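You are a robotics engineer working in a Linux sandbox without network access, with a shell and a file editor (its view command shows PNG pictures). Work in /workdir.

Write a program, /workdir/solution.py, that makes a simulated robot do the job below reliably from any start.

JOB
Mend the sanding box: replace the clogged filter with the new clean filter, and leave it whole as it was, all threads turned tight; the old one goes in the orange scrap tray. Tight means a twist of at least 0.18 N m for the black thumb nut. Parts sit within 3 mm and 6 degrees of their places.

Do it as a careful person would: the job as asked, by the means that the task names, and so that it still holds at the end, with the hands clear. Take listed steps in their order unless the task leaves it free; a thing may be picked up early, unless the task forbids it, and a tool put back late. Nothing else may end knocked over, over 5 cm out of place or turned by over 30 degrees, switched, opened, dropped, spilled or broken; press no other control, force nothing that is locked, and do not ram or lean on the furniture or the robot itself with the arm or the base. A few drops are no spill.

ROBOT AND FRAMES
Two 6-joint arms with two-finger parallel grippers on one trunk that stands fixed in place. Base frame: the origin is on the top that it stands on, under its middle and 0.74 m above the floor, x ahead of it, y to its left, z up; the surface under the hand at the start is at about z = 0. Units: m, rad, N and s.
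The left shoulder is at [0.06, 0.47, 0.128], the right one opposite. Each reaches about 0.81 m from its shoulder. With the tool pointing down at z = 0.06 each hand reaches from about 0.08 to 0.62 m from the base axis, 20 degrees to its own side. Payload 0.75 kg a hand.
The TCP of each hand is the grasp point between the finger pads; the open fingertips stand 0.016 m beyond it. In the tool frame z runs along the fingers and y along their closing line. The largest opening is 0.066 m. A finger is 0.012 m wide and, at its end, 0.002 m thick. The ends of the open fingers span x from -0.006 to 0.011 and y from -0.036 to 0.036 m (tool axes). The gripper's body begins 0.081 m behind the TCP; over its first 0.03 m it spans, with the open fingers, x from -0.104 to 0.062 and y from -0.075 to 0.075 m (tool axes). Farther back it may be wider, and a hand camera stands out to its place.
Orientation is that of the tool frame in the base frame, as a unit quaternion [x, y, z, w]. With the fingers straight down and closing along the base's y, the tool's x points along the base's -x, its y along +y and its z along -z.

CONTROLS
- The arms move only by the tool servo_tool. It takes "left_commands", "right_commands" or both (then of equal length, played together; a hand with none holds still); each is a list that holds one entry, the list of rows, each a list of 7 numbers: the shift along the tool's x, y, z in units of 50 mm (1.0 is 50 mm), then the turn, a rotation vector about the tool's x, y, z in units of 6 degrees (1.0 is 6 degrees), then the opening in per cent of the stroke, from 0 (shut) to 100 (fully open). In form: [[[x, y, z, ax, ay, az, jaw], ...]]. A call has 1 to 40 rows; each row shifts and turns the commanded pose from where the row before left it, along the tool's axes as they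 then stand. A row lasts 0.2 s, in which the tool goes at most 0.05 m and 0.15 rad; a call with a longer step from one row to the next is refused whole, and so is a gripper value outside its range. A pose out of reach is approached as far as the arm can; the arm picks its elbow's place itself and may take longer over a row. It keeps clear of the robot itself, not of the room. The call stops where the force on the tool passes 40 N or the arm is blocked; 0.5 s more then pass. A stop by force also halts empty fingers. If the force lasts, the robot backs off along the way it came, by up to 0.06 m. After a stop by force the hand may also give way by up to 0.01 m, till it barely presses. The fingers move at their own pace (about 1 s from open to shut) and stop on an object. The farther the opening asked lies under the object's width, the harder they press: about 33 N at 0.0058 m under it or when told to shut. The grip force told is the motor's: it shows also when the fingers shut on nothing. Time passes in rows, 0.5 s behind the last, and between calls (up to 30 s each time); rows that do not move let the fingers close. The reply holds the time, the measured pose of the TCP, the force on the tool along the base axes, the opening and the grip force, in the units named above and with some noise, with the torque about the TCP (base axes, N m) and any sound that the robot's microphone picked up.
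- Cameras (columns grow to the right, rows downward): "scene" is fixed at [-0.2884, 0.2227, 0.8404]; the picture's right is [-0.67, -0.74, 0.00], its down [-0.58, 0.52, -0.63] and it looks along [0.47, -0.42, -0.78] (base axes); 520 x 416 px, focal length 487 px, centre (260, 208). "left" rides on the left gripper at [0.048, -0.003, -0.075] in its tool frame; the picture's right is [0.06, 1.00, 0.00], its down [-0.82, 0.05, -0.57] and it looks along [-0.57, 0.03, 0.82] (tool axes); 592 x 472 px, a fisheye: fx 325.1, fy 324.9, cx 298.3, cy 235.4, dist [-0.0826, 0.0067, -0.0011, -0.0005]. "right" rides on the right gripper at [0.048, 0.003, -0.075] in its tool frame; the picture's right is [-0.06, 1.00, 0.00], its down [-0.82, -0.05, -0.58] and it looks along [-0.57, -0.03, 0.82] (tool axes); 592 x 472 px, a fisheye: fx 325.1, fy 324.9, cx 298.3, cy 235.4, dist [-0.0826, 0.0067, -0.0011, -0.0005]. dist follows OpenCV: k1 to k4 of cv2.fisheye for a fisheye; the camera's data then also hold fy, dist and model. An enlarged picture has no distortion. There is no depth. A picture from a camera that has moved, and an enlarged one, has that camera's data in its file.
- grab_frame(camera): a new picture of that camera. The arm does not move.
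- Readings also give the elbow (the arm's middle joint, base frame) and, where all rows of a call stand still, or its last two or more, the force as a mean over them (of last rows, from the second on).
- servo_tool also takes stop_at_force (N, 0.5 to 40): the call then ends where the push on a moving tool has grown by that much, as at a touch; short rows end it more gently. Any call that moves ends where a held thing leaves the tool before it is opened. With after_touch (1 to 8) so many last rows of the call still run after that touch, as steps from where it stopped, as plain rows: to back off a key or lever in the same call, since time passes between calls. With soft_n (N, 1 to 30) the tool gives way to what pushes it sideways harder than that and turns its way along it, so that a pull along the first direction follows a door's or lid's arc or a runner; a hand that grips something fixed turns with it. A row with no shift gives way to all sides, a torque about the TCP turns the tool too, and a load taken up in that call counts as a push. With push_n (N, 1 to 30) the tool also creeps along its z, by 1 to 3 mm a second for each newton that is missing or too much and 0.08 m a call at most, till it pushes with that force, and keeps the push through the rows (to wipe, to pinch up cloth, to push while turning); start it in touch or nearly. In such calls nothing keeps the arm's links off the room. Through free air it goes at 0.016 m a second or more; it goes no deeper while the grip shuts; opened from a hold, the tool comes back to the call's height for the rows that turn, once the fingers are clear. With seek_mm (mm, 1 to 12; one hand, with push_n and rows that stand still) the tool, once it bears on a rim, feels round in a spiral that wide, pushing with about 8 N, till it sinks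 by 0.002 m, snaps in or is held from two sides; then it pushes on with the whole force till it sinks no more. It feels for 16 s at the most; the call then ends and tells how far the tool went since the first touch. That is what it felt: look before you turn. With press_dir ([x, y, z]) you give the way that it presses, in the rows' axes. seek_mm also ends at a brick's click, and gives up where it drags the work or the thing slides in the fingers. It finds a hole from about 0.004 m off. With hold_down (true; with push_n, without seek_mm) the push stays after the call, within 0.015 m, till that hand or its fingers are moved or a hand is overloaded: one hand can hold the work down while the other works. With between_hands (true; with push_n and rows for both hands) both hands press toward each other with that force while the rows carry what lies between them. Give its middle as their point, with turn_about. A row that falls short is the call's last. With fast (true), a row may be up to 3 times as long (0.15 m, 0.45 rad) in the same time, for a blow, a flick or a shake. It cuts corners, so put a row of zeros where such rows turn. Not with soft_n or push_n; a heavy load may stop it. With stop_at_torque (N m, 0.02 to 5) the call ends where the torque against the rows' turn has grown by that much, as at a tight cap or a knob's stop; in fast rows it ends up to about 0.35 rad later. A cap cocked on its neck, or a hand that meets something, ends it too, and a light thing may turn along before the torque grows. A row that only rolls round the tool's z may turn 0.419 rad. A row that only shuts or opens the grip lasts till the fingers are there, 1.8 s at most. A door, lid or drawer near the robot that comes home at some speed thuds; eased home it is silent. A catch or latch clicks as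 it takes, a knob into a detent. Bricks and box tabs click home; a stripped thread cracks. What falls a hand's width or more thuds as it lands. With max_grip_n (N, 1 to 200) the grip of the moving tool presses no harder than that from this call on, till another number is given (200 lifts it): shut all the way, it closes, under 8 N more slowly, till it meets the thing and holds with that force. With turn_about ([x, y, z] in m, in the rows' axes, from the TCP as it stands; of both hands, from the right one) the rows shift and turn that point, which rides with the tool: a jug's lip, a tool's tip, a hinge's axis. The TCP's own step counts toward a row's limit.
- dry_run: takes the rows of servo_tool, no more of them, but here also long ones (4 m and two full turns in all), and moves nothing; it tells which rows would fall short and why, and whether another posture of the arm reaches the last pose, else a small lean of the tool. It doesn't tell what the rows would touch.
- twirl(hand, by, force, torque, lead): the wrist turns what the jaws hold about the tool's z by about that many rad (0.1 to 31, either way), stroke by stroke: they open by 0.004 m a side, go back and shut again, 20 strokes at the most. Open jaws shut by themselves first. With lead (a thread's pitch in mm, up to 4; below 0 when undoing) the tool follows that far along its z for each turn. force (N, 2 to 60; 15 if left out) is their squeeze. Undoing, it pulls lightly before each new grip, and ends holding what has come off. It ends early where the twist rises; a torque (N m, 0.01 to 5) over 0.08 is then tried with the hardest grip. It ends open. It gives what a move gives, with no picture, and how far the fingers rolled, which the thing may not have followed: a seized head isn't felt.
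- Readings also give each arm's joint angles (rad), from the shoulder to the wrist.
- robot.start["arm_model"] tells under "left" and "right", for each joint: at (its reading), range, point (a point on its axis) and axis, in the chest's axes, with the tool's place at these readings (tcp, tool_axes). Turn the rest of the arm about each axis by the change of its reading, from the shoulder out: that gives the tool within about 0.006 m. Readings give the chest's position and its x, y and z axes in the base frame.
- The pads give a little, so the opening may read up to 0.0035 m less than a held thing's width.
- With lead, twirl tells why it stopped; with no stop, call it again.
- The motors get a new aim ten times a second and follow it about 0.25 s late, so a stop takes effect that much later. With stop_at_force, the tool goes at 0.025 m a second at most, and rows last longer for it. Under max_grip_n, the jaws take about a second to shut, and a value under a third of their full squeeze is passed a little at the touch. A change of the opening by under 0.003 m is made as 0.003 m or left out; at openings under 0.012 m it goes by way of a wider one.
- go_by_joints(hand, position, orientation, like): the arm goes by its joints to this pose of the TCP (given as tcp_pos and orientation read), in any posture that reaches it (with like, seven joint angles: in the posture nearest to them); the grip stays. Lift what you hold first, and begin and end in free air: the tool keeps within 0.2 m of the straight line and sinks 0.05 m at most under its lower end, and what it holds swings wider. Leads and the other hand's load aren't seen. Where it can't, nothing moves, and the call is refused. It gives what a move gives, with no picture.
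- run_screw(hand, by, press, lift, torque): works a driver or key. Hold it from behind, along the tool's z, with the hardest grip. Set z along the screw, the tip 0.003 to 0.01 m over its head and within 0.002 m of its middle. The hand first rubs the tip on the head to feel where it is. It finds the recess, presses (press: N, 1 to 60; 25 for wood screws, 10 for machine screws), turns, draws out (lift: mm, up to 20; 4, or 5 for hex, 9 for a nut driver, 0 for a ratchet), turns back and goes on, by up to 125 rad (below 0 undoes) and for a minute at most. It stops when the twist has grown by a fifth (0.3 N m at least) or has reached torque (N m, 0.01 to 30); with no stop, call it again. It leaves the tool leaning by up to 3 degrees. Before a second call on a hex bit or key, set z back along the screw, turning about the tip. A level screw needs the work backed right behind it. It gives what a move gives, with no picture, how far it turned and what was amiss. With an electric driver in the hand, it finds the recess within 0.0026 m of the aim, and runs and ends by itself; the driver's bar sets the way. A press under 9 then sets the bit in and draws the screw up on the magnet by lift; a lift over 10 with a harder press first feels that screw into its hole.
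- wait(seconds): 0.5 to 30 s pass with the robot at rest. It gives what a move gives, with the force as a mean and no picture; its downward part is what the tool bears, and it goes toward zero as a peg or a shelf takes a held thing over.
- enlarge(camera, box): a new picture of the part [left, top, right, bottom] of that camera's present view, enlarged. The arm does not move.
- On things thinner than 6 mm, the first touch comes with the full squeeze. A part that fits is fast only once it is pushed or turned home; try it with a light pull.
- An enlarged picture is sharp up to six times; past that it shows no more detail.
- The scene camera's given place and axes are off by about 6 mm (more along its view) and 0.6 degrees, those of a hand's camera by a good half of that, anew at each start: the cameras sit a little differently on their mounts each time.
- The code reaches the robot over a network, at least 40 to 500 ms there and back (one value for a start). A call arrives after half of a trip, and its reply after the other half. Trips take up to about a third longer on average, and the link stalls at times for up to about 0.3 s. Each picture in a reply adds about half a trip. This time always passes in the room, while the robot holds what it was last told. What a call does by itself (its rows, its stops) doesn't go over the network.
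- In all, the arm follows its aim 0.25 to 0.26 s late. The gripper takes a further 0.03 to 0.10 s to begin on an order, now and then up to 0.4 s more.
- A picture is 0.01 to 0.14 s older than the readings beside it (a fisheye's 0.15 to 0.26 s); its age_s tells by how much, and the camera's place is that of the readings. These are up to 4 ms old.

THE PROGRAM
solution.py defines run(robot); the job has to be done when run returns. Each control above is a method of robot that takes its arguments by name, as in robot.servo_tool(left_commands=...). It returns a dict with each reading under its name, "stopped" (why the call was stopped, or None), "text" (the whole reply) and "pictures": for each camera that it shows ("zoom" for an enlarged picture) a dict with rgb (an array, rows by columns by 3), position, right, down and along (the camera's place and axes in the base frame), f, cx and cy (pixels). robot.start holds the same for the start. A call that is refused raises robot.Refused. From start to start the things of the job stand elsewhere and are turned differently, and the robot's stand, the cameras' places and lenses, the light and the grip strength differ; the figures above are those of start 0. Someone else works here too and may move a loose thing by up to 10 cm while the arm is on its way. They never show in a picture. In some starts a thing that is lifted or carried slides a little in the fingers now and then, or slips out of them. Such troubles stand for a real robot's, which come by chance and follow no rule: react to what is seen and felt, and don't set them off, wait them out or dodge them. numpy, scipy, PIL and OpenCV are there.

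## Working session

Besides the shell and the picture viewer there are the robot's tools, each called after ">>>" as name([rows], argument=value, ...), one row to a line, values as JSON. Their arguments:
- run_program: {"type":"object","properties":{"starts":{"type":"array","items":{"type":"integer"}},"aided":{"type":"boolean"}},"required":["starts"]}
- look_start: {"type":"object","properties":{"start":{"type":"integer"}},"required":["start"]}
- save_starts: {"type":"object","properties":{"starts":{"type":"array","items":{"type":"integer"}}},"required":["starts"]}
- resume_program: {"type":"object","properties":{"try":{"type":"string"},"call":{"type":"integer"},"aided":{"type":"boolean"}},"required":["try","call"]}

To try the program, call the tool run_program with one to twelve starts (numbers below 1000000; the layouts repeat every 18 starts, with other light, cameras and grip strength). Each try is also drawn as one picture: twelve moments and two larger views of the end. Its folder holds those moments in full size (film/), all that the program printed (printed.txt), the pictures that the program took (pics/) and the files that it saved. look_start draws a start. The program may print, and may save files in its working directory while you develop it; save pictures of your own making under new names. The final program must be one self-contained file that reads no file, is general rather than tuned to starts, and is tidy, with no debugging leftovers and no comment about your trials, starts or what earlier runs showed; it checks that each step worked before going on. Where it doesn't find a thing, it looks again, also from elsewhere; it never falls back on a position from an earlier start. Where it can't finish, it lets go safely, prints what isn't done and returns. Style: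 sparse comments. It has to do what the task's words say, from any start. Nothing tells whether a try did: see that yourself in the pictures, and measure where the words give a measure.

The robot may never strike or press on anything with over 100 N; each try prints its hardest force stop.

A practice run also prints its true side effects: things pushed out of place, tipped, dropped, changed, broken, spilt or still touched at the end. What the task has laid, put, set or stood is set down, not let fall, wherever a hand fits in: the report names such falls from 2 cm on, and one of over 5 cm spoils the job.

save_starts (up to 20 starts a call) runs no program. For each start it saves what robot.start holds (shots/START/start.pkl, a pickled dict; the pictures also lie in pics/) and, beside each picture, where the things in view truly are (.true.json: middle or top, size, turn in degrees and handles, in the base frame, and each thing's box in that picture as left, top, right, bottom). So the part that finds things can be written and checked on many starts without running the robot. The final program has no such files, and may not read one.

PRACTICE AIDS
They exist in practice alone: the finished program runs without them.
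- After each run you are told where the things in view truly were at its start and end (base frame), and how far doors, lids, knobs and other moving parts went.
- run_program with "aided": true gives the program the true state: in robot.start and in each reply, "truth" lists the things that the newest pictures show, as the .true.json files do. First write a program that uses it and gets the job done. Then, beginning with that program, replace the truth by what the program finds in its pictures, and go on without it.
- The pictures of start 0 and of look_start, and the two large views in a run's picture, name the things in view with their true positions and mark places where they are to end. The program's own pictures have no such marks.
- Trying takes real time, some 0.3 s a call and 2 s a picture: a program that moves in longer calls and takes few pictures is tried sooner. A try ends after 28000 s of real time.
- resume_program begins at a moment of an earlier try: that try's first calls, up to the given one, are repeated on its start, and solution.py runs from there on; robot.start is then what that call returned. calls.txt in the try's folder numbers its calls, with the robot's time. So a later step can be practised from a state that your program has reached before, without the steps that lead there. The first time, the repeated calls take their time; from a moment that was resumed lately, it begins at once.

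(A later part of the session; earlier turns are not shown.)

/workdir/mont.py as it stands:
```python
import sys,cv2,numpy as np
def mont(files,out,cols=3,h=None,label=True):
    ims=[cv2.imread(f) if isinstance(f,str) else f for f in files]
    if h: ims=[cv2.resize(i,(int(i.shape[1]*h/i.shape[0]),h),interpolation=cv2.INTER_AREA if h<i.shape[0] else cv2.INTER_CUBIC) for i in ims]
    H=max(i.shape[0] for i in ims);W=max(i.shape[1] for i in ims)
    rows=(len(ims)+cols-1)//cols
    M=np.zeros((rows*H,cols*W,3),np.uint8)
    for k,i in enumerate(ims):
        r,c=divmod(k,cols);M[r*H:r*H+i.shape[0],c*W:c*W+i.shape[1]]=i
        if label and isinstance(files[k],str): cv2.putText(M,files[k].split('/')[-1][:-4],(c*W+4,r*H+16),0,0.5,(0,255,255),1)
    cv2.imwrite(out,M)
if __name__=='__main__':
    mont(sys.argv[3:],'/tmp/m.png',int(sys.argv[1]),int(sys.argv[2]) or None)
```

View /tmp/m.png

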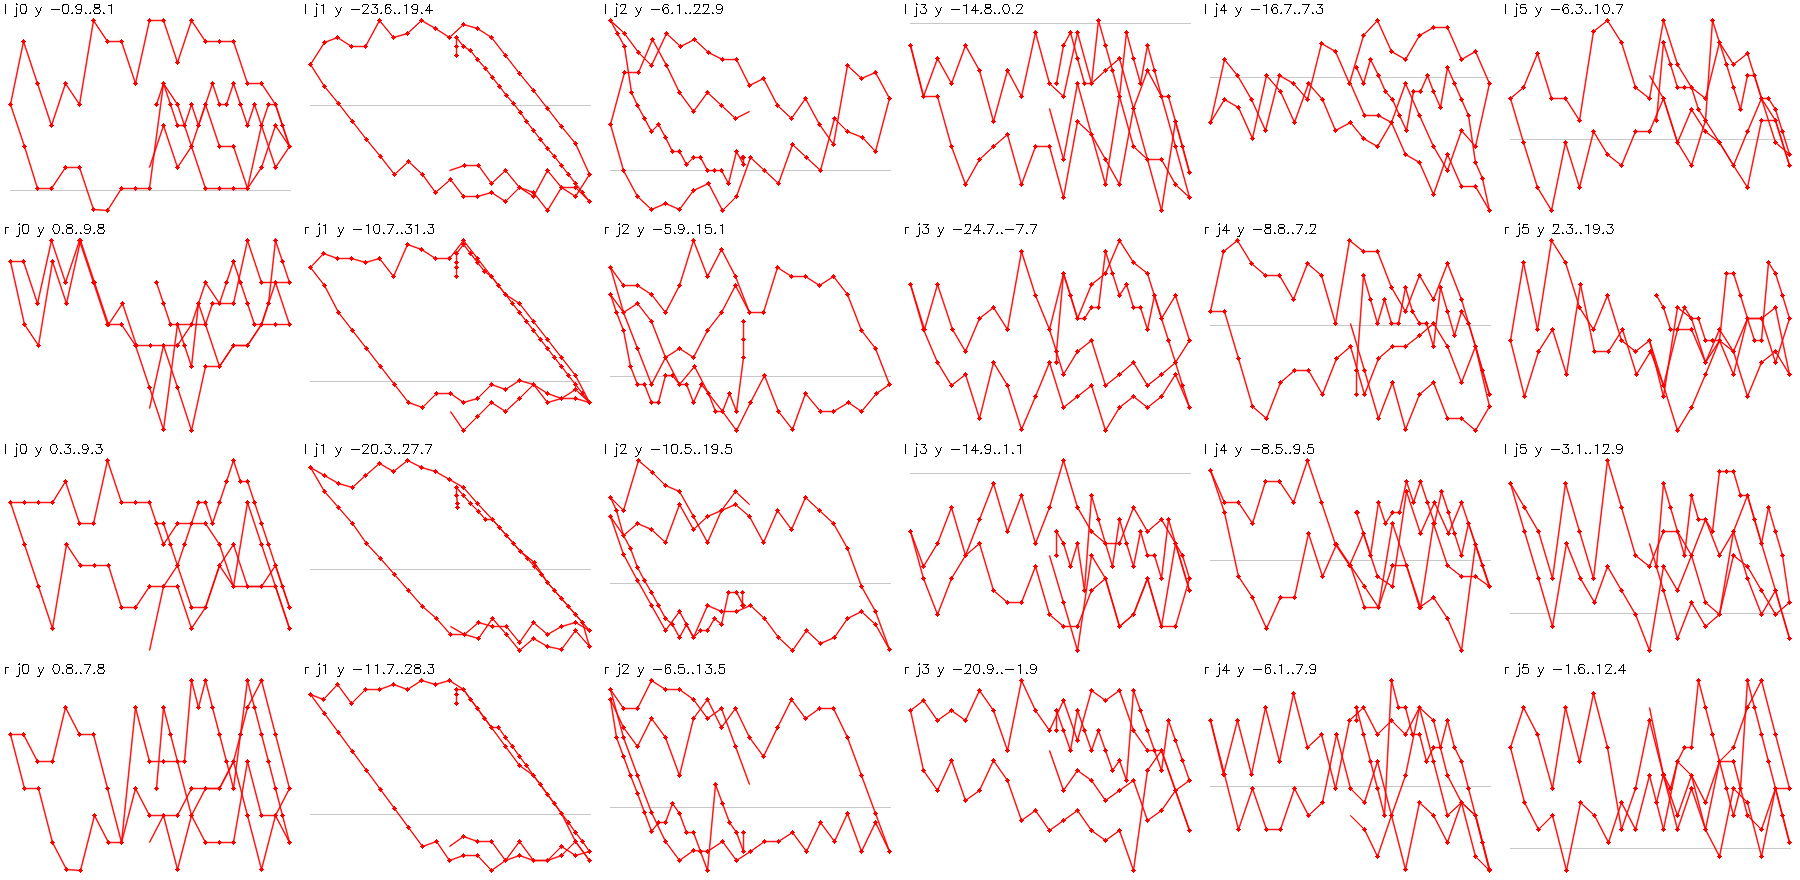

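```bash
cd /workdir; mkdir -p src; cat > src/a_geom.py <<'E'
"""Replaces the filter of the sanding box.

Each hand camera is calibrated on its own fingers. Edge models of the parts, fitted to its pictures, give
the tool's true pose, and the arm is then brought to its aim joint by joint, through the joints' friction.
"""
import cv2
import numpy as np
from scipy.spatial.transform import Rotation

MM = 1e-3
DEG = np.pi / 180


class Trouble(Exception):
    pass


# ---------------------------------------------------------------- poses

def pose(R=None, p=(0, 0, 0)):
    T = np.eye(4)
    if R is not None:
        T[:3, :3] = R
    T[:3, 3] = p
    return T


def shift(x=0.0, y=0.0, z=0.0):
    return pose(p=(x, y, z))


def inv(T):
    return pose(T[:3, :3].T, -T[:3, :3].T @ T[:3, 3])


def apply(T, P):
    return np.asarray(P) @ T[:3, :3].T + T[:3, 3]


def turn(v):
    return Rotation.from_rotvec(v).as_matrix()


def turn_of(R):
    return Rotation.from_matrix(R).as_rotvec()


def from_vector(v):
    return pose(turn(v[3:]), v[:3])


def to_vector(T):
    return np.r_[T[:3, 3], turn_of(T[:3, :3])]


def gap(A, B):
    """Shift and turn from A to B, both in the base axes."""
    return np.r_[B[:3, 3] - A[:3, 3], turn_of(B[:3, :3] @ A[:3, :3].T)]


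def moved(T, d):
    return pose(turn(d[3:]) @ T[:3, :3], T[:3, 3] + d[:3])


def level(p, yaw):
    return pose(turn([0, 0, yaw]), p)


def downward(p, yaw):
    """A tool pose with the fingers straight down and the camera looking along yaw."""
    return pose(turn([0, 0, yaw]) @ np.diag([-1.0, 1, -1]), p)


def yaw_of(T):
    return np.arctan2(T[1, 0] - T[0, 1], T[0, 0] + T[1, 1])


def heading(tool):
    return np.arctan2(-tool[1, 0], -tool[0, 0])


def tilt_of(T):
    return np.arccos(min(1.0, abs(T[2, 2])))


def wrap(a, period=2 * np.pi):
    return (a + period / 2) % period - period / 2


norm = np.linalg.norm

E
cat > src/b_vision.py <<'E'

# ---------------------------------------------------------------- pictures and edge fitting

class View:
    def __init__(self, picture):
        self.rgb = picture['rgb']
        self.h, self.w = self.rgb.shape[:2]
        self.f = np.array([picture['f'], picture.get('fy', picture['f'])])
        self.c = np.array([picture['cx'], picture['cy']], float)
        self.dist = picture['dist'] if picture.get('model') == 'fisheye' else None
        axes = np.array([picture['right'], picture['down'], picture['along']]).T
        self.camera = pose(Rotation.from_matrix(axes).as_matrix(), picture['position'])
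        self.smooth = cv2.GaussianBlur(self.rgb.astype(np.float32), (0, 0), 0.7)
        self.free = np.zeros((self.h, self.w), np.uint8)
        self.free[4:-4, 4:-4] = 1
        if self.dist is not None:
            rows, cols = np.ogrid[:self.h, :self.w]
            self.free[np.hypot(cols - self.c[0], rows - self.c[1]) > 305] = 0

    def bend(self, t):
        k, s = self.dist, t * t
        return 1 + s * (k[0] + s * (k[1] + s * (k[2] + s * k[3])))

    def project(self, P):
        if self.dist is None:
            return P[..., :2] / np.maximum(P[..., 2:], MM) * self.f + self.c
        r = np.hypot(P[..., 0], P[..., 1]) + 1e-9
        t = np.minimum(np.arctan2(r, P[..., 2]), 1.5)
        return P[..., :2] * (t * self.bend(t) / r)[..., None] * self.f + self.c

    def sample(self, uv, image=None):
        uv = uv.astype(np.float32)
        return cv2.remap(self.smooth if image is None else image, uv[..., 0], uv[..., 1], cv2.INTER_LINEAR,
                         borderMode=cv2.BORDER_REPLICATE)

    def shows(self, uv):
        ij = np.clip(uv, 0, [self.w - 1, self.h - 1]).astype(int)
        return self.free[ij[..., 1], ij[..., 0]] > 0

    def from_above(self, centre, half, res):
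        """The level plane through centre as a picture whose columns run along x and rows along y."""
        steps = np.arange(-round(half / res), round(half / res) + 1) * res
        X, Y = np.meshgrid(steps, steps)
        uv = self.project(apply(inv(self.camera), np.stack([X, Y, 0 * X], -1) + centre))
        return self.sample(uv), self.shows(uv)


class Shape:
    """Edge samples (place, direction, inner side, 1 if brighter inside, -1 if darker, 0 if unknown) and blocks."""

    def __init__(self, edges, blocks=()):
        self.edges = np.vstack(edges)
        self.blocks = np.array(blocks).reshape(-1, 2, 3)

    def __add__(self, other):
        return Shape([self.edges, other.edges], np.vstack([self.blocks, other.blocks]))

    def shifted(self, *by):
        edges = self.edges.copy()
        edges[:, :3] += by
        return Shape([edges], self.blocks + by)


def line(a, b, inward, sign=0, step=3.0, trim=1.5):
    a, b = np.array(a, float), np.array(b, float)
    length = norm(b - a)
    d = (b - a) / length
    along = np.linspace(trim, length - trim, max(2, round(length / step)))
    return np.array([[*((a + t * d) * MM), *d, *inward, sign] for t in along])


def rectangle(x, y, z, sign=0, step=3.0, trim=2.0):
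    return np.vstack([line((-x, s * y, z), (x, s * y, z), (0, -s, 0), sign, step, trim) for s in (1, -1)]
                     + [line((s * x, -y, z), (s * x, y, z), (-s, 0, 0), sign, step, trim) for s in (1, -1)])


def circle(centre, radius, sign, count):
    a = (np.arange(count) + 0.5) * 2 * np.pi / count
    u = np.c_[np.cos(a), np.sin(a), 0 * a]
    return np.c_[(np.array(centre) + radius * u) * MM, -u[:, 1], u[:, 0], 0 * a, -u, np.full(count, sign)]


def block(x0, x1, y0, y1, z0, z1):
    return np.array([[x0, y0, z0], [x1, y1, z1]]) * MM


def hidden(P, eye, blocks, margin):
    if len(blocks) == 0:
        return np.zeros(len(P), bool)
    d = eye - P
    d = np.where(np.abs(d) < 1e-9, 1e-9, d)[:, None]
    a, b = (blocks[:, 0] - margin - P[:, None]) / d, (blocks[:, 1] + margin - P[:, None]) / d
    enter, leave = np.minimum(a, b).max(2), np.maximum(a, b).min(2)
    return ((leave > np.maximum(enter, 0) + 0.004) & (enter < 1)).any(1)


def visible_edges(view, shape, T, others):
    """The samples in sight with the shape at T in the camera's frame, their pixels and their inward normals."""
    E = shape.edges
    P = apply(T, E[:, :3])
    uv = view.project(P)
    ok = view.shows(uv) & (P[:, 2] > 0.01) & ~hidden(E[:, :3], inv(T)[:3, 3], shape.blocks, -0.2 * MM)
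    for other, U in others:
        ok &= ~hidden(apply(inv(U), P), inv(U)[:3, 3], other.blocks, 1.5 * MM)
    E, P, uv = E[ok], P[ok], uv[ok]
    t = view.project(P + E[:, 3:6] @ T[:3, :3].T * 1e-4) - uv
    n = np.c_[-t[:, 1], t[:, 0]] / (norm(t, axis=1)[:, None] + 1e-12)
    inner = view.project(P + E[:, 6:9] @ T[:3, :3].T * 1e-4) - uv
    return E, P, uv, n * np.where((n * inner).sum(1) < 0, -1, 1)[:, None]


def nearest_edges(view, uv, n, sign, reach):
    s = np.arange(-reach - 1, reach + 1.01, 0.5)
    across = uv[:, None] + n[:, None] * s[None, :, None]
    along = np.c_[-n[:, 1], n[:, 0]][:, None]
    profile = sum(view.sample(across + along * k) for k in (-1.2, 0, 1.2)) / 3
    g, s = profile[:, 2:] - profile[:, :-2], s[1:-1]
    m = np.where(sign[:, None] == 0, np.sqrt((g ** 2).mean(2)), np.maximum(g.mean(2) * sign[:, None], 0))
    peak = (m[:, 1:-1] >= m[:, :-2]) & (m[:, 1:-1] > m[:, 2:])
    k = (peak * np.sqrt(m[:, 1:-1]) * np.exp(-0.5 * (s[1:-1] / reach) ** 2)).argmax(1) + 1
    i = np.arange(len(m))
    a, b, c, found = m[i, k - 1], m[i, k], m[i, k + 1], peak[i, k - 1]
    return s[k] + 0.25 * (a - c) / np.minimum(a - 2 * b + c, -1e-6) * found, b * found


class Fit:
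    def __init__(self, T, share=0.0, count=0):
        self.T, self.share, self.count = T, share, count
        self.merit = share * share * count


def fit(view, shape, prior, sigma, reaches=(10, 8, 6, 4, 3, 2, 2), start=None, pivot=None, others=(), contrast=6.0):
    """Fits a shape's pose in the camera's frame; sigma is the prior's spread along and about the pivot's axes."""
    pivot = prior if pivot is None else pivot
    back, sigma = inv(pivot), np.asarray(sigma, float)
    T = prior if start is None else start
    for reach in reaches:
        E, P, uv, n = visible_edges(view, shape, T, others)
        if len(E) < 10:
            return Fit(T)
        off, strength = nearest_edges(view, uv, n, E[:, 9], reach)
        trust = strength ** 2 / (strength ** 2 + contrast ** 2)
        g = np.stack([((view.project(P + d * 1e-5) - uv) * n).sum(1) / 1e-5 for d in pivot[:3, :3].T], 1)
        J = np.c_[g, np.cross(apply(back, P), g)]
        x, dx = to_vector(back @ T @ inv(prior) @ pivot), np.zeros(6)
        for width in (reach / 2, reach / 3, reach / 5):
            w = trust / (1 + ((off - J @ dx) / width) ** 2) ** 1.5 / max(1, reach / 2) ** 2
            dx = np.linalg.solve(J.T @ (J * w[:, None]) + np.diag(sigma ** -2), J.T @ (w * off) - x / sigma ** 2)
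        T = pivot @ from_vector(dx) @ back @ T
    agree = trust * np.exp(-(off - J @ dx) ** 2)
    view.marks = (uv, agree)  #dev
    return Fit(T, agree.mean(), len(E))


def candidates(view, shape, centre, radius, yaws, heights=(0.0,), count=8, res=1.25 * MM):
    """Level poses within radius of centre at which the shape's top edges match the picture best."""
    E = shape.edges[(np.abs(shape.edges[:, 2]) < 2 * MM) & (np.abs(shape.edges[:, 5]) < 0.1)]
    half = round(norm(E[:, :2], axis=1).max() / res) + 1
    stencils = []
    for yaw in yaws:
        R = turn([0, 0, yaw])[:2, :2]
        ij, n = np.round(E[:, :2] @ R.T / res).astype(int) + half, E[:, 6:8] @ R.T
        doubled = np.c_[n[:, 0] ** 2 - n[:, 1] ** 2, 2 * n[:, 0] * n[:, 1]]
        stencil = np.zeros((2 * half + 1, 2 * half + 1, 4), np.float32)
        np.add.at(stencil, (ij[:, 1], ij[:, 0]), np.c_[n * E[:, 9:], doubled * (E[:, 9:] == 0)])
        stencils.append(stencil)
    peaks = []
    for dz in heights:
        middle = np.asarray(centre) + [0, 0, dz]
        image, shown = view.from_above(middle, radius + half * res, res)
        gx, gy = (cv2.Sobel(image, cv2.CV_32F, *d) / 8 for d in ((1, 0), (0, 1)))
        lx, ly = gx.mean(2), gy.mean(2)
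        size, power = np.hypot(lx, ly) + 5, (gx ** 2 + gy ** 2).mean(2) + 16
        field = np.dstack([lx / size, ly / size, (gx ** 2 - gy ** 2).mean(2) / power, 2 * (gx * gy).mean(2) / power])
        field = cv2.GaussianBlur((field * shown[..., None]).astype(np.float32), (0, 0), 1.0)
        for yaw, stencil in zip(yaws, stencils):
            score = cv2.matchTemplate(field, stencil, cv2.TM_CCORR)
            rows, cols = np.nonzero(score >= cv2.dilate(score, np.ones((7, 7), np.uint8)))
            for k in np.argsort(-score[rows, cols])[:4]:
                xy = (np.array([cols[k], rows[k]]) - score.shape[0] // 2) * res
                peaks.append((score[rows[k], cols[k]], middle + [*xy, 0], yaw))
    best = []
    for _, p, yaw in sorted(peaks, key=lambda peak: -peak[0]):
        if all(norm(p - q) > 6 * MM or abs(wrap(yaw - a, np.pi)) > 8 * DEG for q, a in best):
            best.append((p, yaw))
            if len(best) == count:
                break
    return [level(p, yaw) for p, yaw in best]


def search(view, shape, centre, radius, yaws, heights=(0.0,), lean=0.06, **options):
    """The best fit among the candidates."""
    sigma = [0.01, 0.01, max(0.002, np.ptp(heights)), lean, lean, 0.1]
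    fits = [fit(view, shape, inv(view.camera) @ T, sigma, (8, 6, 6, 4, 4, 3, 2, 2), **options)
            for T in candidates(view, shape, centre, radius, yaws, heights)]
    return max(fits, key=lambda f: f.merit)

E
cat > src/c_shapes.py <<'E'

# ---------------------------------------------------------------- the parts, in mm

STUD_X = 78 * MM
NUT_HEIGHT = 15 * MM
PLATE = 3 * MM


def grille_shape():
    """Origin: the middle of the plate's upper face."""
    edges = []
    slats = 12.25 * np.arange(-4, 5)
    for s in (1, -1):
        edges += [line((-64, y + 3 * s, 0), (64, y + 3 * s, 0), (0, -s, 0), 1, 6, 3) for y in slats]
        edges += [line((64 * s, y + 3, 0), (64 * s, y + 9.25, 0), (s, 0, 0), 1, 2) for y in slats[:-1]]
        edges += [line((92 * s, -52, 0), (92 * s, 52, 0), (-s, 0, 0))]
        edges += [line((64 * s, 52 * t, 0), (92 * s, 52 * t, 0), (0, -t, 0), 0, 4) for t in (1, -1)]
    blocks = [block(-64, 64, y - 3, y + 3, -3, 0) for y in slats]
    return Shape(edges, blocks + [block(64, 92, -52, 52, -3, 0), block(-92, -64, -52, 52, -3, 0),
                                  block(-20, 20, -3, 3, 0, 18)])


def nut_shape():
    """Origin: the middle of the upper face."""
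    return Shape([circle((0, 0, 0), 13.8, 0, 36)],
                 [block(-a, a, -b, b, -15, 0) for a, b in ((13, 5), (5, 13), (10, 10))])


def filter_shape():
    """Origin: the middle of the frame's upper face."""
    edges = [rectangle(59, 35, 0, 1)]
    for s in (1, -1):
        edges += [line((-56, 32 * s, 0), (56, 32 * s, 0), (0, s, 0), 1),
                  line((-56, 4 * s, 0), (56, 4 * s, 0), (0, -s, 0), 1)]
        edges += [line((56 * s, 4 * t, 0), (56 * s, 32 * t, 0), (s, 0, 0), 1) for t in (1, -1)]
    return Shape(edges, [block(-59, 59, -35, 35, -23, 0), block(-16, 16, -4, 4, 0, 16)])


def finger_shape(opening):
    """The outline that the hand's camera sees, in the tool's frame."""
    edges, y = [], opening / 2 / MM - 0.1
    for s in (1, -1):
        edges += [line((8.68, s * y, 16), (-1.13, s * y, 16), (0, s, 0), -1, 2, 2),
                  line((-1.13, s * y, 16), (-19.35, s * (y + 5.1), -34), (0, s, 0), -1, 1.8, 2),
                  line((8.68, s * (y + 2.14), 16), (14.66, s * (y + 15.25), -14), (0, 0, -1), -1, 1.4)]
    return Shape(edges)


FINGER_HULLS = ([(8.7, 0, 16), (-1.1, 0, 16), (8.7, 2.1, 16), (-32, 8.6, -68), (19, 24, -34), (19, 5, -34)],
                [(21, 5, -30), (21, 45, -30), (-32, 8.6, -68), (-32, 60, -68), (21, 5, -68), (21, 70, -68)])
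GRILLE, NUT, FILTER = grille_shape(), nut_shape(), filter_shape()

E
cat > src/d_arm.py <<'E'

# ---------------------------------------------------------------- an arm and its camera

JOINTS = [0, 1, 3, 4, 5, 6]
FRICTION = np.array([1.5, 17, 6.5, 2.5, 2.5, 2.0]) * 1e-3  # rad by which each joint trails its command
STROKE = 0.066


class Arm:
    def __init__(self, robot, name):
        self.robot, self.name, self.side = robot, name, 1 if name == 'left' else -1
        model = robot.start['arm_model'][name]
        chest = pose(np.array(robot.start['chest axes']).T, robot.start['chest position'])
        self.home = np.array(model['at'])[JOINTS]
        self.limits = np.array(model['range'])[JOINTS]
        self.points = apply(chest, np.array(model['point'])[JOINTS])
        axes = np.array(model['axis'])[JOINTS] @ chest[:3, :3].T
        self.axes = axes / norm(axes, axis=1)[:, None]
        tool = chest @ pose(np.array(model['tool_axes']).T, model['tcp'])
        self.home_tool = pose(Rotation.from_matrix(tool[:3, :3]).as_matrix(), tool[:3, 3])
        self.shoulder = self.points[1]
        along = np.array([-0.5736, 0.0342 * self.side, 0.8184])
        right = np.array([0.0598 * self.side, 0.9982, 0])
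        axes = Rotation.from_matrix(np.array([right, np.cross(along, right), along]).T).as_matrix()
        self.given_mount = self.mount = pose(axes, [0.048, -0.003 * self.side, -0.075])
        self.error = np.zeros(6)  # from the tool as it is read to the tool as it truly stands
        self.lead = np.zeros(6)  # of the joints' commands over their readings
        self.jaw = STROKE
        self.take(robot.start)

    def forward(self, q):
        T, columns = np.eye(4), []
        for axis, point, angle in zip(self.axes, self.points, q - self.home):
            columns.append((T[:3, :3] @ axis, apply(T, point)))
            R = turn(axis * angle)
            T = T @ pose(R, point - R @ point)
        T = T @ self.home_tool
        return T, np.array([np.r_[np.cross(a, T[:3, 3] - p), a] for a, p in columns]).T

    def solve(self, target, q):
        for _ in range(40):
            T, J = self.forward(q)
            miss = gap(T, target)
            if np.abs(miss).max() < 1e-6:
                break
            step = np.linalg.solve(J.T @ J + 1e-5 * np.eye(6), J.T @ miss)
            q = q + step * min(1, 0.3 / np.abs(step).max())
        return q

    def take(self, reply):
        self.reply = reply
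        get = lambda key: reply[f'{self.name}_{key}']
        self.read = pose(Rotation.from_quat(get('orientation')).as_matrix(), get('tcp_pos'))
        self.q = self.solve(self.read, np.array(get('joint angles'))[JOINTS])
        self.opening, self.force = get('opening'), np.array(get('wrist_force'))

    @property
    def tool(self):
        return moved(self.read, self.error)

    def rows(self, path, pace):
        rows = []
        for A, B in zip(path, path[1:]):
            d, r = B[:3, 3] - A[:3, 3], turn_of(A[:3, :3].T @ B[:3, :3])
            count = int(max(1, np.ceil(norm(d) / pace), np.ceil(norm(r) / min(0.14, 8 * pace))))
            for i in range(count):
                R = A[:3, :3] @ turn(r * i / count)
                rows.append([*(R.T @ d / count / 0.05), *(r / count / (6 * DEG))])
        return rows

    def send(self, rows, **options):
        before = self.q
        jaw = float(np.clip(100 * self.jaw / STROKE, 0, 100))
        rows = [[float(v) for v in row] + [jaw] for row in rows]
        for i in range(0, len(rows), 40):
            self.take(self.robot.servo_tool(**{self.name + '_commands': [rows[i:i + 40]]}, **options))
            if self.reply['stopped']:
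                note(self.name, 'stopped', self.reply['stopped'])  #dev
                break
        return self.q - before

    def step(self, target, pace=0.02, free=True, **options):
        """One move towards a true tool pose, each joint's command leading by its friction."""
        aim = self.solve(moved(target, -self.error), self.q)
        way = aim - self.q
        moving = np.abs(way) > 0.6e-3
        lead = np.where(moving, np.sign(way) * FRICTION, np.clip(self.lead, -0.7 * FRICTION, 0.7 * FRICTION))
        lead = np.where(moving & (self.lead * np.sign(way) > FRICTION) & free, self.lead, lead)
        path = [self.forward(q)[0] for q in (self.q + self.lead, self.q + lead, aim + lead)]
        if norm(gap(path[1], path[2])[:3]) < 0.004:
            del path[1]
        went = self.send(self.rows(path, pace), **options)
        self.lead = lead + way - went
        if self.reply['stopped']:
            self.lead = np.zeros(6)
        elif free:
            self.lead = np.where(moving & (went * np.sign(way) > 1e-3), np.sign(way) * FRICTION, self.lead)
            self.lead = np.clip(self.lead, -FRICTION - 0.004, FRICTION + 0.004)
        trace(self, 'step', target)  #dev

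    def off(self, target):
        d = gap(self.tool, target)
        return norm(d[:2]), abs(d[2]), norm(d[3:])

    def settle(self, target, across=0.5 * MM, height=1.2 * MM, angle=0.5 * DEG, tries=10, pace=0.02):
        for _ in range(tries):
            if all(np.less(self.off(target), (across, height, angle))):
                return True
            self.step(target, pace)
        return all(np.less(self.off(target), (across, height, angle)))

    def grip(self, opening, **options):
        self.jaw = opening
        self.lead = self.lead - self.send([[0] * 6], **options)

    def picture(self):
        view = View(self.robot.grab_frame(camera=self.name)['pictures'][self.name])
        view.read = view.camera @ inv(self.given_mount)
        view.camera = moved(view.read, self.error) @ self.mount
        keep(self, view)  #dev
        return view

    def look(self):
        view = self.picture()
        fingers = np.zeros_like(view.free)
        t = np.linspace(0, 1, 6)[:, None]
        for s in (1, -1):
            for hull in FINGER_HULLS:
                P = apply(inv(self.mount), (np.array(hull) * MM + [0, self.opening / 2, 0]) * [1, s, 1])
                for corners in combinations(P, 3):
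                    rim = np.vstack([a + (b - a) * t for a, b in zip(corners, corners[1:] + corners[:1])])
                    cv2.fillPoly(fingers, [np.round(view.project(rim)).astype(np.int32)], 1)
        view.free[cv2.dilate(fingers, np.ones((7, 7), np.uint8)) > 0] = 0
        return view

    def calibrate(self):
        """Finds the camera's true place on the hand from the outline of the open fingers."""
        view, shape = self.picture(), finger_shape(self.opening)
        prior = inv(self.given_mount)
        sigma = [0.004, 0.004, 0.008, 0.005, 0.005, 0.005]
        starts = [shift(x, y, z) @ prior for x in (-0.004, 0, 0.004) for y in (-0.004, 0, 0.004)
                  for z in (-0.008, 0, 0.008)]
        best = max((fit(view, shape, prior, sigma, (14, 10, 6, 4, 2, 2), start, np.eye(4)) for start in starts),
                   key=lambda f: f.merit)
        note(self.name, 'mount', best.share, best.count, to_vector(prior @ inv(best.T)) * UNITS)  #dev
        if best.share > 0.85:
            self.mount = inv(best.T)
        return best.share > 0.85

    def learn(self, view, found, place):
        """Takes the tool's true pose from a fit of a thing whose place is known."""
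        view.camera = place @ inv(found.T)
        self.error = gap(view.read, view.camera @ inv(self.mount))

E
sed -i 's/^import cv2$/from itertools import combinations\n\nimport cv2/' src/a_geom.py
cat > src/z_dev.py <<'E'

import pickle
np.set_printoptions(precision=2, suppress=True, linewidth=200)
UNITS = np.array([1e3, 1e3, 1e3, 57.3, 57.3, 57.3])
LOG = []
DEV = dict(n=0)
def note(*a):
    with open('notes.txt', 'a') as f:
        print('%d %.0f' % (DEV['n'], DEV.get('t', 0)), *[round(float(x), 2) if isinstance(x, (float, np.floating)) else x for x in a], file=f)
def trace(arm, what, target):
    with open('trace.txt', 'a') as f:
        print(DEV['n'], arm.reply.get('clock'), arm.name[0], what, arm.tool[:3, 3] * 1e3, 'miss', -gap(arm.tool, target) * UNITS, 'lead', (arm.lead * 1e3).round(0), 'F', arm.force, 'op %.1f' % (arm.opening * 1e3), file=f)
def keep(arm, view):
    LOG.append(dict(call=DEV['n'], n=arm.name, mount=arm.mount.copy(), error=arm.error.copy(), op=arm.opening, read=view.read, camera=view.camera, tag=DEV.get('tag'), truth=DEV.get('truth')))
class Spy:
    def __init__(s, robot):
        s.robot = robot; s.start = robot.start; s.Refused = robot.Refused
    def __getattr__(s, name):
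        def call(**k):
            r = getattr(s.robot, name)(**k); DEV['n'] += 1
            DEV['t'] = r.get('clock', DEV.get('t', 0))
            if 'truth' in r: DEV['truth'] = r['truth']
            return r
        return call
def truth(name):
    return [(t['centre'], t['yaw'], t['tilt']) for t in DEV['truth'] if t['name'] == name]
def run(robot):
    try:
        main(Spy(robot))
    finally:
        pickle.dump(LOG, open('log.pkl', 'wb'))
E
cat > dev/e4.py <<'E'
def say(a,r):
    a.take(r);a.lead[:]=0
    t=r['text'].split('\n')
    note('REPLY',r['stopped'],[x for x in t if not x.startswith(('left_','right_','chest','clock'))],a.tool[:3,3]*1e3,'tilt',tilt_of(a.tool)/DEG,'head',heading(a.tool)/DEG,'op',a.opening*1e3,a.force,r[a.name+'_moment'])
def main(robot):
    W=level([0.16,-0.045,0.087],-np.pi/2)
    closed=GRILLE+NUT.shifted(STUD_X,0,NUT_HEIGHT)+NUT.shifted(-STUD_X,0,NUT_HEIGHT)
    a=Arm(robot,'left');s=a.side
    a.step(downward([0.27,0.3*s,0.26],0));a.step(downward([0.27,0.34*s,0.14],0));a.calibrate()
    a.step(downward([0.22,0.2*s,0.25],-1.0*s))
    a.settle(downward([0.16,-0.045+0.05*s,0.22],-np.pi/2*s),.004,.004,.05)
    v=a.look();f=search(v,closed,W[:3,3],0.04,-np.pi/2+np.arange(-9,10,3)*DEG,(-.014,-.007,0,.007,.014))
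    a.learn(v,f,W);note('box',f.share,f.count,a.error*UNITS)
    def fix():
        v=a.look();f=fit(v,GRILLE+NUT.shifted(STUD_X*s,0,NUT_HEIGHT),inv(v.camera)@W,[.005]*3+[.03]*3);a.learn(v,f,W);note('box',f.share,f.count,a.error*UNITS)
        g=fit(v,NUT,inv(v.camera)@W@shift(-STUD_X*s,0,NUT_HEIGHT),[.001,.001,.01,.001,.001,.001]);note('nut',g.share,g.count,(inv(W)@v.camera@g.T)[:3,3]*1e3,truth('black thumb nut'),truth('sanding box'))
    at=lambda z,yaw=-np.pi/2*s:downward(apply(W,[-STUD_X*s,0,z]),yaw)
    a.jaw=0.045
    a.settle(at(0.05));fix();a.settle(at(0.034));fix()
    for z in (.028,.022,.0195):a.step(at(z))
    a.settle(at(.0195));fix();a.settle(at(.0195));fix()
    a.grip(0,max_grip_n=15);note('op',a.opening*1e3);fix()
    for i in range(6):
        r=robot.twirl(hand=a.name,by=-6.28,force=15,torque=0.5,lead=-1.0);say(a,r);fix()
E
cat > mk.sh <<'E'
#!/bin/bash
cd /workdir; cat src/a_geom.py src/b_vision.py src/c_shapes.py src/d_arm.py "$@" src/z_dev.py > solution.py; python3 -m py_compile solution.py
E
chmod +x mk.sh; ./mk.sh dev/e4.py
```

```text
(no output)
```

>>> run_program(starts=[0], aided=true)

```text
start 0: the program ran to its end; ended at 266 s after 33 calls; force stops 0; side effects: none; picture: runs/007_start0/film.png
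truly, at the start (base frame, m): clean filter middle [0.106, -0.282, 0.03], turned -99.0 degrees; slatted grille middle [0.16, -0.045, 0.095], turned -90.0 degrees; black thumb nut middle [0.16, 0.033, 0.094], turned -90.0 degrees; black thumb nut middle [0.16, -0.123, 0.094], turned -90.0 degrees; clogged filter middle [0.16, -0.045, 0.062], turned -90.0 degrees; scrap tray top [0.185, 0.155, 0.014], turned -90.0 degrees; sanding box middle [0.175, -0.045, 0.056], turned -90.0 degrees; repair board middle [0.21, -0.045, 0.005], turned -90.0 degrees; orange scrap tray middle [0.185, 0.155, 0.023], turned -90.0 degrees; sanding box leaflet middle [0.532, -0.03, 0.133], turned -78.0 degrees
truly, at the end (base frame, m): clean filter middle [0.106, -0.282, 0.03], turned -99.0 degrees; slatted grille middle [0.16, -0.045, 0.095], turned -90.0 degrees; black thumb nut middle [0.16, 0.033, 0.1], turned -114.0 degrees; black thumb nut middle [0.16, -0.123, 0.094], turned -90.0 degrees; clogged filter middle [0.16, -0.045, 0.062], turned -90.0 degrees; scrap tray top [0.185, 0.155, 0.014], turned -90.0 degrees; sanding box middle [0.175, -0.045, 0.056], turned -90.0 degrees; repair board middle [0.21, -0.045, 0.005], turned -90.0 degrees; orange scrap tray middle [0.185, 0.155, 0.023], turned -90.0 degrees; sanding box leaflet middle [0.532, -0.03, 0.133], turned -78.0 degrees
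```

```bash
cd /workdir; cut -c1-420 runs/007_start0/notes.txt; cat runs/007_start0/trace.txt
```

```text
3 6 left mount 0.96 118 [ 1.49  2.05 10.61 -0.16  0.22 -0.12]
6 12 box 0.71 571 [-0.5   7.94  7.43 -0.06  3.42  2.95]
9 15 box 0.71 475 [-1.43  3.42  4.72 -0.4   3.44  3.27]
9 15 nut 0.53 36 [-78.65  -0.15  16.21] [([0.16, 0.033, 0.094], -90.0, 0), ([0.16, -0.123, 0.094], -90.0, 0)] [([0.175, -0.045, 0.056], -90.0, 0)]
14 19 box 0.68 463 [-1.74  4.14  4.6  -0.47  3.64  3.69]
14 19 nut 0.54 36 [-78.47  -0.09  15.55] [([0.16, 0.033, 0.094], -90.0, 0), ([0.16, -0.123, 0.094], -90.0, 0)] [([0.175, -0.045, 0.056], -90.0, 0)]
18 22 box 0.68 456 [-1.81  3.91  5.01 -0.41  3.55  3.78]
18 22 nut 0.51 36 [-78.61  -0.06  15.54] [([0.16, 0.033, 0.094], -90.0, 0), ([0.16, -0.123, 0.094], -90.0, 0)] [([0.175, -0.045, 0.056], -90.0, 0)]
19 22 box 0.67 456 [-1.78  3.66  4.75 -0.51  3.55  3.8 ]
19 22 nut 0.5 36 [-78.45  -0.1   15.35] [([0.16, 0.033, 0.094], -90.0, 0), ([0.16, -0.123, 0.094], -90.0, 0)] [([0.175, -0.045, 0.056], -90.0, 0)]
20 24 op 27.3
21 24 box 0.72 369 [-1.86  3.96  4.89 -0.45  3.47  3.75]
21 24 nut 0.44 24 [-78.58  -0.03  15.51] [([0.16, 0.033, 0.095], -90.0, 0), ([0.16, -0.123, 0.094], -90.0, 0)] [([0.175, -0.045, 0.056], -90.0, 0)]
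22 74 REPLY None ['fingers rolled: -6.283', 'strokes: 4'] [159.94  33.76 109.99] tilt 0.78 head -91.78 op 65.9 [-0.4  2.1 -0.2] [-0.07, 0.02, -0.06]
23 74 box 0.66 504 [-2.01  3.81  4.78 -0.53  3.45  3.75]
23 74 nut 0.55 36 [-78.8   -0.1   16.74] [([0.16, 0.033, 0.095], -92.0, 0), ([0.16, -0.123, 0.094], -90.0, 0)] [([0.175, -0.045, 0.056], -90.0, 0)]
24 111 REPLY None ['fingers rolled: -6.283', 'strokes: 4'] [159.29  33.51 110.78] tilt 0.76 head -93.33 op 42.2 [ 0.2 -1.2  0.4] [0.12, -0.02, 0.0]
25 111 box 0.68 450 [-1.96  3.65  4.84 -0.52  3.39  3.75]
25 111 nut 0.47 36 [-78.72  -0.1   17.72] [([0.16, 0.033, 0.096], -94.0, 0), ([0.16, -0.123, 0.094], -90.0, 0)] [([0.175, -0.045, 0.056], -90.0, 0)]
26 150 REPLY None ['fingers rolled: -6.283', 'strokes: 4'] [159.84  33.35 112.64] tilt 0.81 head -94.79 op 42.2 [-0.3  2.1 -0.7] [-0.09, 0.0, -0.04]
27 150 box 0.67 457 [-1.78  3.5   4.69 -0.56  3.54  3.75]
27 150 nut 0.42 36 [-78.48  -0.11  18.36] [([0.16, 0.033, 0.097], -96.0, 0), ([0.16, -0.123, 0.094], -90.0, 0)] [([0.175, -0.045, 0.056], -90.0, 0)]
28 188 REPLY None ['fingers rolled: -6.283', 'strokes: 4'] [159.62  33.6  113.39] tilt 1.15 head -96.67 op 42.2 [ 0.5 -3.3  0.7] [0.09, -0.01, -0.02]
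29 188 box 0.69 453 [-1.71  3.3   4.85 -0.5   3.49  3.71]
29 188 nut 0.4 36 [-78.79   0.09  19.85] [([0.16, 0.033, 0.098], -99.0, 0), ([0.16, -0.123, 0.094], -90.0, 0)] [([0.175, -0.045, 0.056], -90.0, 0)]
30 227 REPLY None ['fingers rolled: -6.283', 'strokes: 4'] [160.19  34.4  109.45] tilt 1.93 head -98.05 op 42.4 [-0.2  1.4 -0.7] [-0.09, 0.03, 0.02]
31 227 box 0.67 453 [-2.12  3.57  4.95 -0.51  3.29  3.68]
31 227 nut 0.37 36 [-78.5    0.02  20.06] [([0.16, 0.033, 0.099], -111.0, 0), ([0.16, -0.123, 0.094], -90.0, 0)] [([0.175, -0.045, 0.056], -90.0, 0)]
32 266 REPLY None ['fingers rolled: -6.283', 'strokes: 4'] [159.48  32.37 109.35] tilt 1.89 head -99.7 op 41.6 [ 0.4  1.8 -0.4] [-0.08, -0.01, 0.02]
33 266 box 0.68 437 [-2.04  3.72  5.11 -0.5   3.19  3.67]
33 266 nut 0.42 36 [-78.73   0.02  21.34] [([0.16, 0.033, 0.1], -114.0, 0), ([0.16, -0.123, 0.094], -90.0, 0)] [([0.175, -0.045, 0.056], -90.0, 0)]
1 3.8 l step [268.  300.  263.6] miss [-2.   -0.    3.6  -0.69 -0.34 -0.23] lead [ -2. -17.   7.   2.  -2.  -2.] F [ 2.9 -2.3  1.1] op 65.9
2 6.0 l step [269.3 341.1 144.6] miss [-0.7   1.1   4.6  -0.46 -0.46  0.23] lead [ -2. -17.   7.  -2.  -2.  -2.] F [ 0.2 -1.1  1.2] op 65.9
4 9.1 l step [222.3 201.2 237.9] miss [  2.3    1.2  -12.1    1.15   0.68   0.32] lead [ 2. 17. -7. -2.  2. -2.] F [-2.   2.3 -3.5] op 65.9
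5 12.2 l step [159.2   5.  220.4] miss [-0.8  -0.    0.4   0.08 -0.24 -0.16] lead [ 2. 17. -7.  3.  2. -2.] F [-1.   5.6 -2.6] op 65.9
7 14.6 l step [161.    30.64 136.93] miss [ 1.   -2.36 -0.07  0.43 -0.13 -0.22] lead [  2. -17.   7.  -2.  -2.  -2.] F [ 1.5 -5.7  0.9] op 44.9
8 15.4 l step [159.7   33.24 137.73] miss [-0.3   0.24  0.73 -0.05  0.02  0.12] lead [ -2. -17.   7.   2.  -2.   2.] F [-0.1 -5.7  0.7] op 44.9
10 16.6 l step [160.17  32.22 121.82] miss [ 0.17 -0.78  0.82 -0.32 -0.05 -0.04] lead [-2. 19.  7. -2. -2. -2.] F [-0.7 -1.   1.5] op 44.9
11 17.4 l step [160.67  33.12 119.72] miss [ 0.67  0.12 -1.28  0.01 -0.04 -0.05] lead [ 0. 17.  2. -1.  7.  4.] F [ 1.1 -1.3  0.9] op 44.9
12 18.2 l step [160.07  34.62 120.52] miss [ 0.07  1.62 -0.48  0.41  0.05 -0.07] lead [  2. -17.  -8.   3.   2.   5.] F [ 0.3 -2.2 -0.9] op 44.9
13 19.1 l step [160.37  33.02 121.22] miss [ 0.37  0.02  0.22 -0.07 -0.13 -0.05] lead [  1. -11. -10.   5.  -2.   5.] F [ 0.4 -1.7 -1.7] op 44.9
15 20.3 l step [159.86  34.74 114.5 ] miss [-0.14  1.74 -0.5   0.34  0.08  0.2 ] lead [ 2. 17.  7. -2. -2. -5.] F [-0.5 -0.3  1.6] op 44.9
16 21.3 l step [160.36  32.54 110.  ] miss [ 0.36 -0.46  1.    0.09 -0.01 -0.12] lead [ 1. 17.  7. -1. -2. -2.] F [ 0.  -0.5  1.7] op 44.9
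17 22.1 l step [160.06  33.04 105.7 ] miss [ 0.06  0.04 -0.8   0.01 -0.09 -0.2 ] lead [ 0. 17.  7.  0. -2.  4.] F [-0.2 -0.7  1.5] op 44.9
```

```bash
cd /workdir; cat > dev/e5.py <<'E'
def say(a,r):
    a.take(r);a.lead[:]=0
    t=r['text'].split('\n')
    note('REPLY',r['stopped'],[x for x in t if not x.startswith(('left_','right_','chest','clock'))],a.tool[:3,3]*1e3,'tilt',tilt_of(a.tool)/DEG,'head',heading(a.tool)/DEG,'op',a.opening*1e3,a.force,r[a.name+'_moment'],truth('black thumb nut'))
    return r['text']
def main(robot):
  W=level([0.16,-0.045,0.087],-np.pi/2)
  closed=GRILLE+NUT.shifted(STUD_X,0,NUT_HEIGHT)+NUT.shifted(-STUD_X,0,NUT_HEIGHT)
  arms={}
  for n in ('left','right'):
    a=arms[n]=Arm(robot,n);s=a.side
    a.step(downward([0.27,0.3*s,0.26],0));a.step(downward([0.27,0.34*s,0.14],0));a.calibrate()
    a.step(downward([0.22,0.25*s,0.25],-1.0*s))
  for n in ('left','right'):
    a=arms[n];s=a.side
    a.settle(downward([0.16,-0.045+0.05*s,0.22],-np.pi/2*s),.004,.004,.05)
    v=a.look();f=search(v,closed,W[:3,3],0.04,-np.pi/2+np.arange(-9,10,3)*DEG,(-.014,-.007,0,.007,.014))
    a.learn(v,f,W);note('box',f.share,f.count,a.error*UNITS)
    def fix():
        v=a.look();f=fit(v,GRILLE,inv(v.camera)@W,[.005]*3+[.03]*3);a.learn(v,f,W);note('box',f.share,f.count,a.error*UNITS)
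    at=lambda z,yaw=-np.pi/2*s:downward(apply(W,[-STUD_X*s,0,z]),yaw)
    a.jaw=0.045
    a.settle(at(0.05));fix();a.settle(at(0.034));fix()
    for z in (.028,.022,.0195):a.step(at(z))
    a.settle(at(.0195));fix()
    up=0
    for i in range(5):
        a.jaw=0.042;a.settle(at(.0195+up))
        r=robot.twirl(hand=a.name,by=-25.1,force=15,torque=0.5,lead=-1.0);t=say(a,r);up+=.004
        if a.opening<0.032:break
    a.jaw=0;fix();robot.enlarge(camera=n,box=[220,110,380,270])
    a.step(shift(z=.01)@a.tool,0.005);a.step(shift(z=.01)@a.tool,0.005);fix();robot.enlarge(camera=n,box=[220,110,380,270])
    a.step(at(.07));fix();robot.enlarge(camera=n,box=[220,110,380,270])
    P=lambda z:downward([0.30,-0.045+0.06*s,z],-np.pi/2*s)
    a.settle(P(.15),.002,.002);a.look();a.settle(P(.06));a.look();a.step(P(.04),.01);a.step(P(.03),.005);a.settle(P(.0295));a.look();a.grip(.045);a.look();note(truth('black thumb nut'))
    a.step(P(.06),.01);a.look();a.step(P(.2))
    if n=='right':a.step(downward([0.22,0.25*s,0.25],-1.0*s))
    else:a.step(downward([0.22,0.28*s,0.25],-1.0*s))
  a=arms['left'];s=1
  at=lambda z,dx=0:downward(apply(W,[0.0038+dx,0,z]),-np.pi/2)
  a.jaw=.066;a.settle(at(.12,-.03),.002,.002);fix();robot.enlarge(camera='left',box=[170,0,430,260]);a.jaw=.025;a.settle(at(.05));fix();a.step(at(.035));a.step(at(.025),.005);a.settle(at(.0195));fix()
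  a.grip(0,max_grip_n=30);note('op',a.opening*1e3);fix();robot.enlarge(camera='left',box=[150,0,450,300])
  for z in (.023,.027,.032,.038,.045,.06):
      a.step(at(z),.005);a.look();note(truth('slatted grille'))
  a.step(at(.12));a.look()
  a.step(downward([0.28,0.3,0.2],-np.pi/2));a.look()
  a=arms['right']
  for p,y in (([0.16,-0.07,0.2],90),([0.16,-0.045,0.14],90),([0.16,-0.123,0.14],90),([0.2,-0.06,0.18],30)):
      a.jaw=.066;a.settle(downward(p,y*DEG),.002,.002);a.look();robot.enlarge(camera='right',box=[160,0,440,280])
E
./mk.sh dev/e5.py
```

```text
(no output)
```

>>> run_program(starts=[0], aided=true)

```text
start 0: the program ran to its end; ended at 884 s after 241 calls; force stops 0; side effects: sander grille is still touched; picture: runs/008_start0/film.png
truly, at the start (base frame, m): clean filter middle [0.106, -0.282, 0.03], turned -99.0 degrees; slatted grille middle [0.16, -0.045, 0.095], turned -90.0 degrees; black thumb nut middle [0.16, 0.033, 0.094], turned -90.0 degrees; black thumb nut middle [0.16, -0.123, 0.094], turned -90.0 degrees; clogged filter middle [0.16, -0.045, 0.062], turned -90.0 degrees; scrap tray top [0.185, 0.155, 0.014], turned -90.0 degrees; sanding box middle [0.175, -0.045, 0.056], turned -90.0 degrees; repair board middle [0.21, -0.045, 0.005], turned -90.0 degrees; orange scrap tray middle [0.185, 0.155, 0.023], turned -90.0 degrees; sanding box leaflet middle [0.532, -0.03, 0.133], turned -78.0 degrees
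truly, at the end (base frame, m): clean filter middle [0.106, -0.282, 0.03], turned -99.0 degrees; slatted grille middle [0.279, 0.3, 0.183], turned -90.0 degrees; black thumb nut middle [0.278, 0.377, 0.178], turned -147.0 degrees; black thumb nut middle [0.278, 0.221, 0.188], turned 4.0 degrees; clogged filter middle [0.16, -0.045, 0.062], turned -90.0 degrees; scrap tray top [0.185, 0.155, 0.014], turned -90.0 degrees; sanding box middle [0.175, -0.046, 0.056], turned -90.0 degrees; repair board middle [0.21, -0.045, 0.005], turned -90.0 degrees; orange scrap tray middle [0.185, 0.155, 0.023], turned -90.0 degrees; sanding box leaflet middle [0.532, -0.03, 0.133], turned -78.0 degrees; folded blue t-shirt middle [0.31, 0.653, 0.031], turned -89.0 degrees; folded blue t-shirt middle [0.313, 0.657, 0.01], turned -91.0 degrees
```

```bash
cd /workdir; grep -v " box " runs/008_start0/notes.txt | cut -c1-380 ; ls runs/008_start0/pics | grep png | tr '\n' ' '
```

```text
3 6 left mount 0.96 118 [ 1.49  2.05 10.61 -0.16  0.22 -0.12]
7 14 right mount 0.96 118 [ 2.07 -3.22  0.11  0.08 -0.24  0.04]
33 108 REPLY None ['fingers rolled: -9.25', 'strokes: 4'] [159.36  33.63 105.25] tilt 1.31 head 77.86 op 65.9 [-0.1 -1.6  0.1] [0.08, 0.0, 0.02] [([0.16, 0.033, 0.096], 79.0, 0), ([0.16, -0.123, 0.094], -90.0, 0)]
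44 186 REPLY None ['fingers rolled: -12.392', 'strokes: 5'] [159.36  34.03 107.55] tilt 0.37 head 82.23 op 62.6 [-0.1  0.2  0.7] [0.1, -0.03, 0.02] [([0.16, 0.033, 0.098], 65.0, 0), ([0.16, -0.123, 0.094], -90.0, 0)]
52 263 REPLY None ['fingers rolled: -15.533', 'strokes: 6'] [159.56  32.63 114.95] tilt 0.4 head 77.49 op 42.0 [-0.2 -1.7  0.8] [0.11, 0.0, 0.0] [([0.16, 0.033, 0.1], -125.0, 0), ([0.16, -0.123, 0.094], -90.0, 0)]
58 342 REPLY the grip shut on nothing ['fingers rolled: -12.392', 'strokes: 5', 'stopped: the grip shut on nothing'] [160.06  32.63 124.95] tilt 0.82 head -101.87 op 0.0 [0.2 1.8 0. ] [-0.03, 0.0, -0.03] [([0.16, 0.033, 0.1], -147.0, 0), ([0.16, -0.123, 0.094], -90.0, 0)]
96 373 [([0.16, 0.033, 0.1], -147.0, 0), ([0.16, -0.123, 0.094], -90.0, 0)]
124 470 REPLY None ['fingers rolled: -15.01', 'strokes: 6'] [ 159.93 -122.5   108.74] tilt 0.95 head -131.49 op 42.4 [0.1 1.1 0. ] [-0.02, 0.04, 0.02] [([0.16, 0.033, 0.1], -147.0, 0), ([0.16, -0.123, 0.097], 33.0, 0)]
133 553 REPLY None ['fingers rolled: -15.01', 'strokes: 6'] [ 160.83 -122.    108.44] tilt 1.76 head -132.5 op 42.4 [0.6 0.4 1. ] [-0.06, 0.02, 0.01] [([0.16, 0.033, 0.1], -147.0, 0), ([0.16, -0.123, 0.099], 180.0, 0)]
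138 641 REPLY None ['fingers rolled: -15.062', 'strokes: 7'] [ 156.43 -123.2   123.34] tilt 0.08 head 177.23 op 42.2 [0.1 0.5 1. ] [-0.1, 0.04, 0.03] [([0.16, 0.033, 0.1], -147.0, 0), ([0.16, -0.124, 0.1], 166.0, 0)]
142 718 REPLY None ['fingers rolled: -14.312', 'strokes: 7'] [ 159.43 -124.2   127.54] tilt 1.17 head -130.26 op 41.4 [ 0.1 -1.  -1.4] [0.11, -0.02, 0.0] [([0.16, 0.032, 0.1], -147.0, 0), ([0.16, -0.123, 0.1], -141.0, 0)]
146 795 REPLY None ['fingers rolled: -15.01', 'strokes: 6'] [ 158.73 -123.5   126.24] tilt 0.63 head -131.23 op 42.4 [ 0.3 -0.1  1. ] [-0.07, 0.04, 0.04] [([0.16, 0.032, 0.1], -147.0, 0), ([0.16, -0.124, 0.1], 4.0, 0)]
181 826 [([0.16, 0.032, 0.1], -147.0, 0), ([0.16, -0.124, 0.1], 4.0, 0)]
205 854 op 5.3
209 855 [([0.16, -0.045, 0.095], -90.0, 0)]
211 857 [([0.161, -0.045, 0.099], -90.0, 0)]
213 858 [([0.161, -0.045, 0.102], -90.0, 0)]
215 860 [([0.161, -0.044, 0.113], -90.0, 0)]
217 861 [([0.162, -0.044, 0.119], -90.0, 0)]
219 863 [([0.162, -0.044, 0.133], -90.0, 0)]
000_left.png 000_right.png 000_scene.png 004_left.png 009_right.png 013_left.png 018_left.png 025_left.png 032_left.png 072_left.png 073_zoom.png 076_left.png 077_zoom.png 079_left.png 080_zoom.png 083_left.png 095_left.png 108_left.png 110_left.png 112_left.png 117_right.png 123_right.png 134_right.png 138_right.png 167_right.png 168_zoom.png 171_right.png 172_zoom.png 174_right.png 175_zoom.png 179_right.png 190_right.png 199_right.png 201_right.png 203_right.png 209_left.png 210_zoom.png 221_left.png 225_left.png 227_left.png 228_zoom.png 230_left.png 232_left.png 234_left.png 236_left.png 238_left.png 240_left.png 242_left.png 244_left.png 248_right.png 249_zoom.png 251_right.png 252_zoom.png 254_right.png 255_zoom.png 262_right.png 263_zoom.png 
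```

```bash
cd /workdir; p=runs/008_start0/pics; python3 mont.py 3 0 $p/249_zoom.png $p/252_zoom.png $p/255_zoom.png $p/248_right.png $p/227_left.png $p/240_left.png
```

```text
(no output)
```

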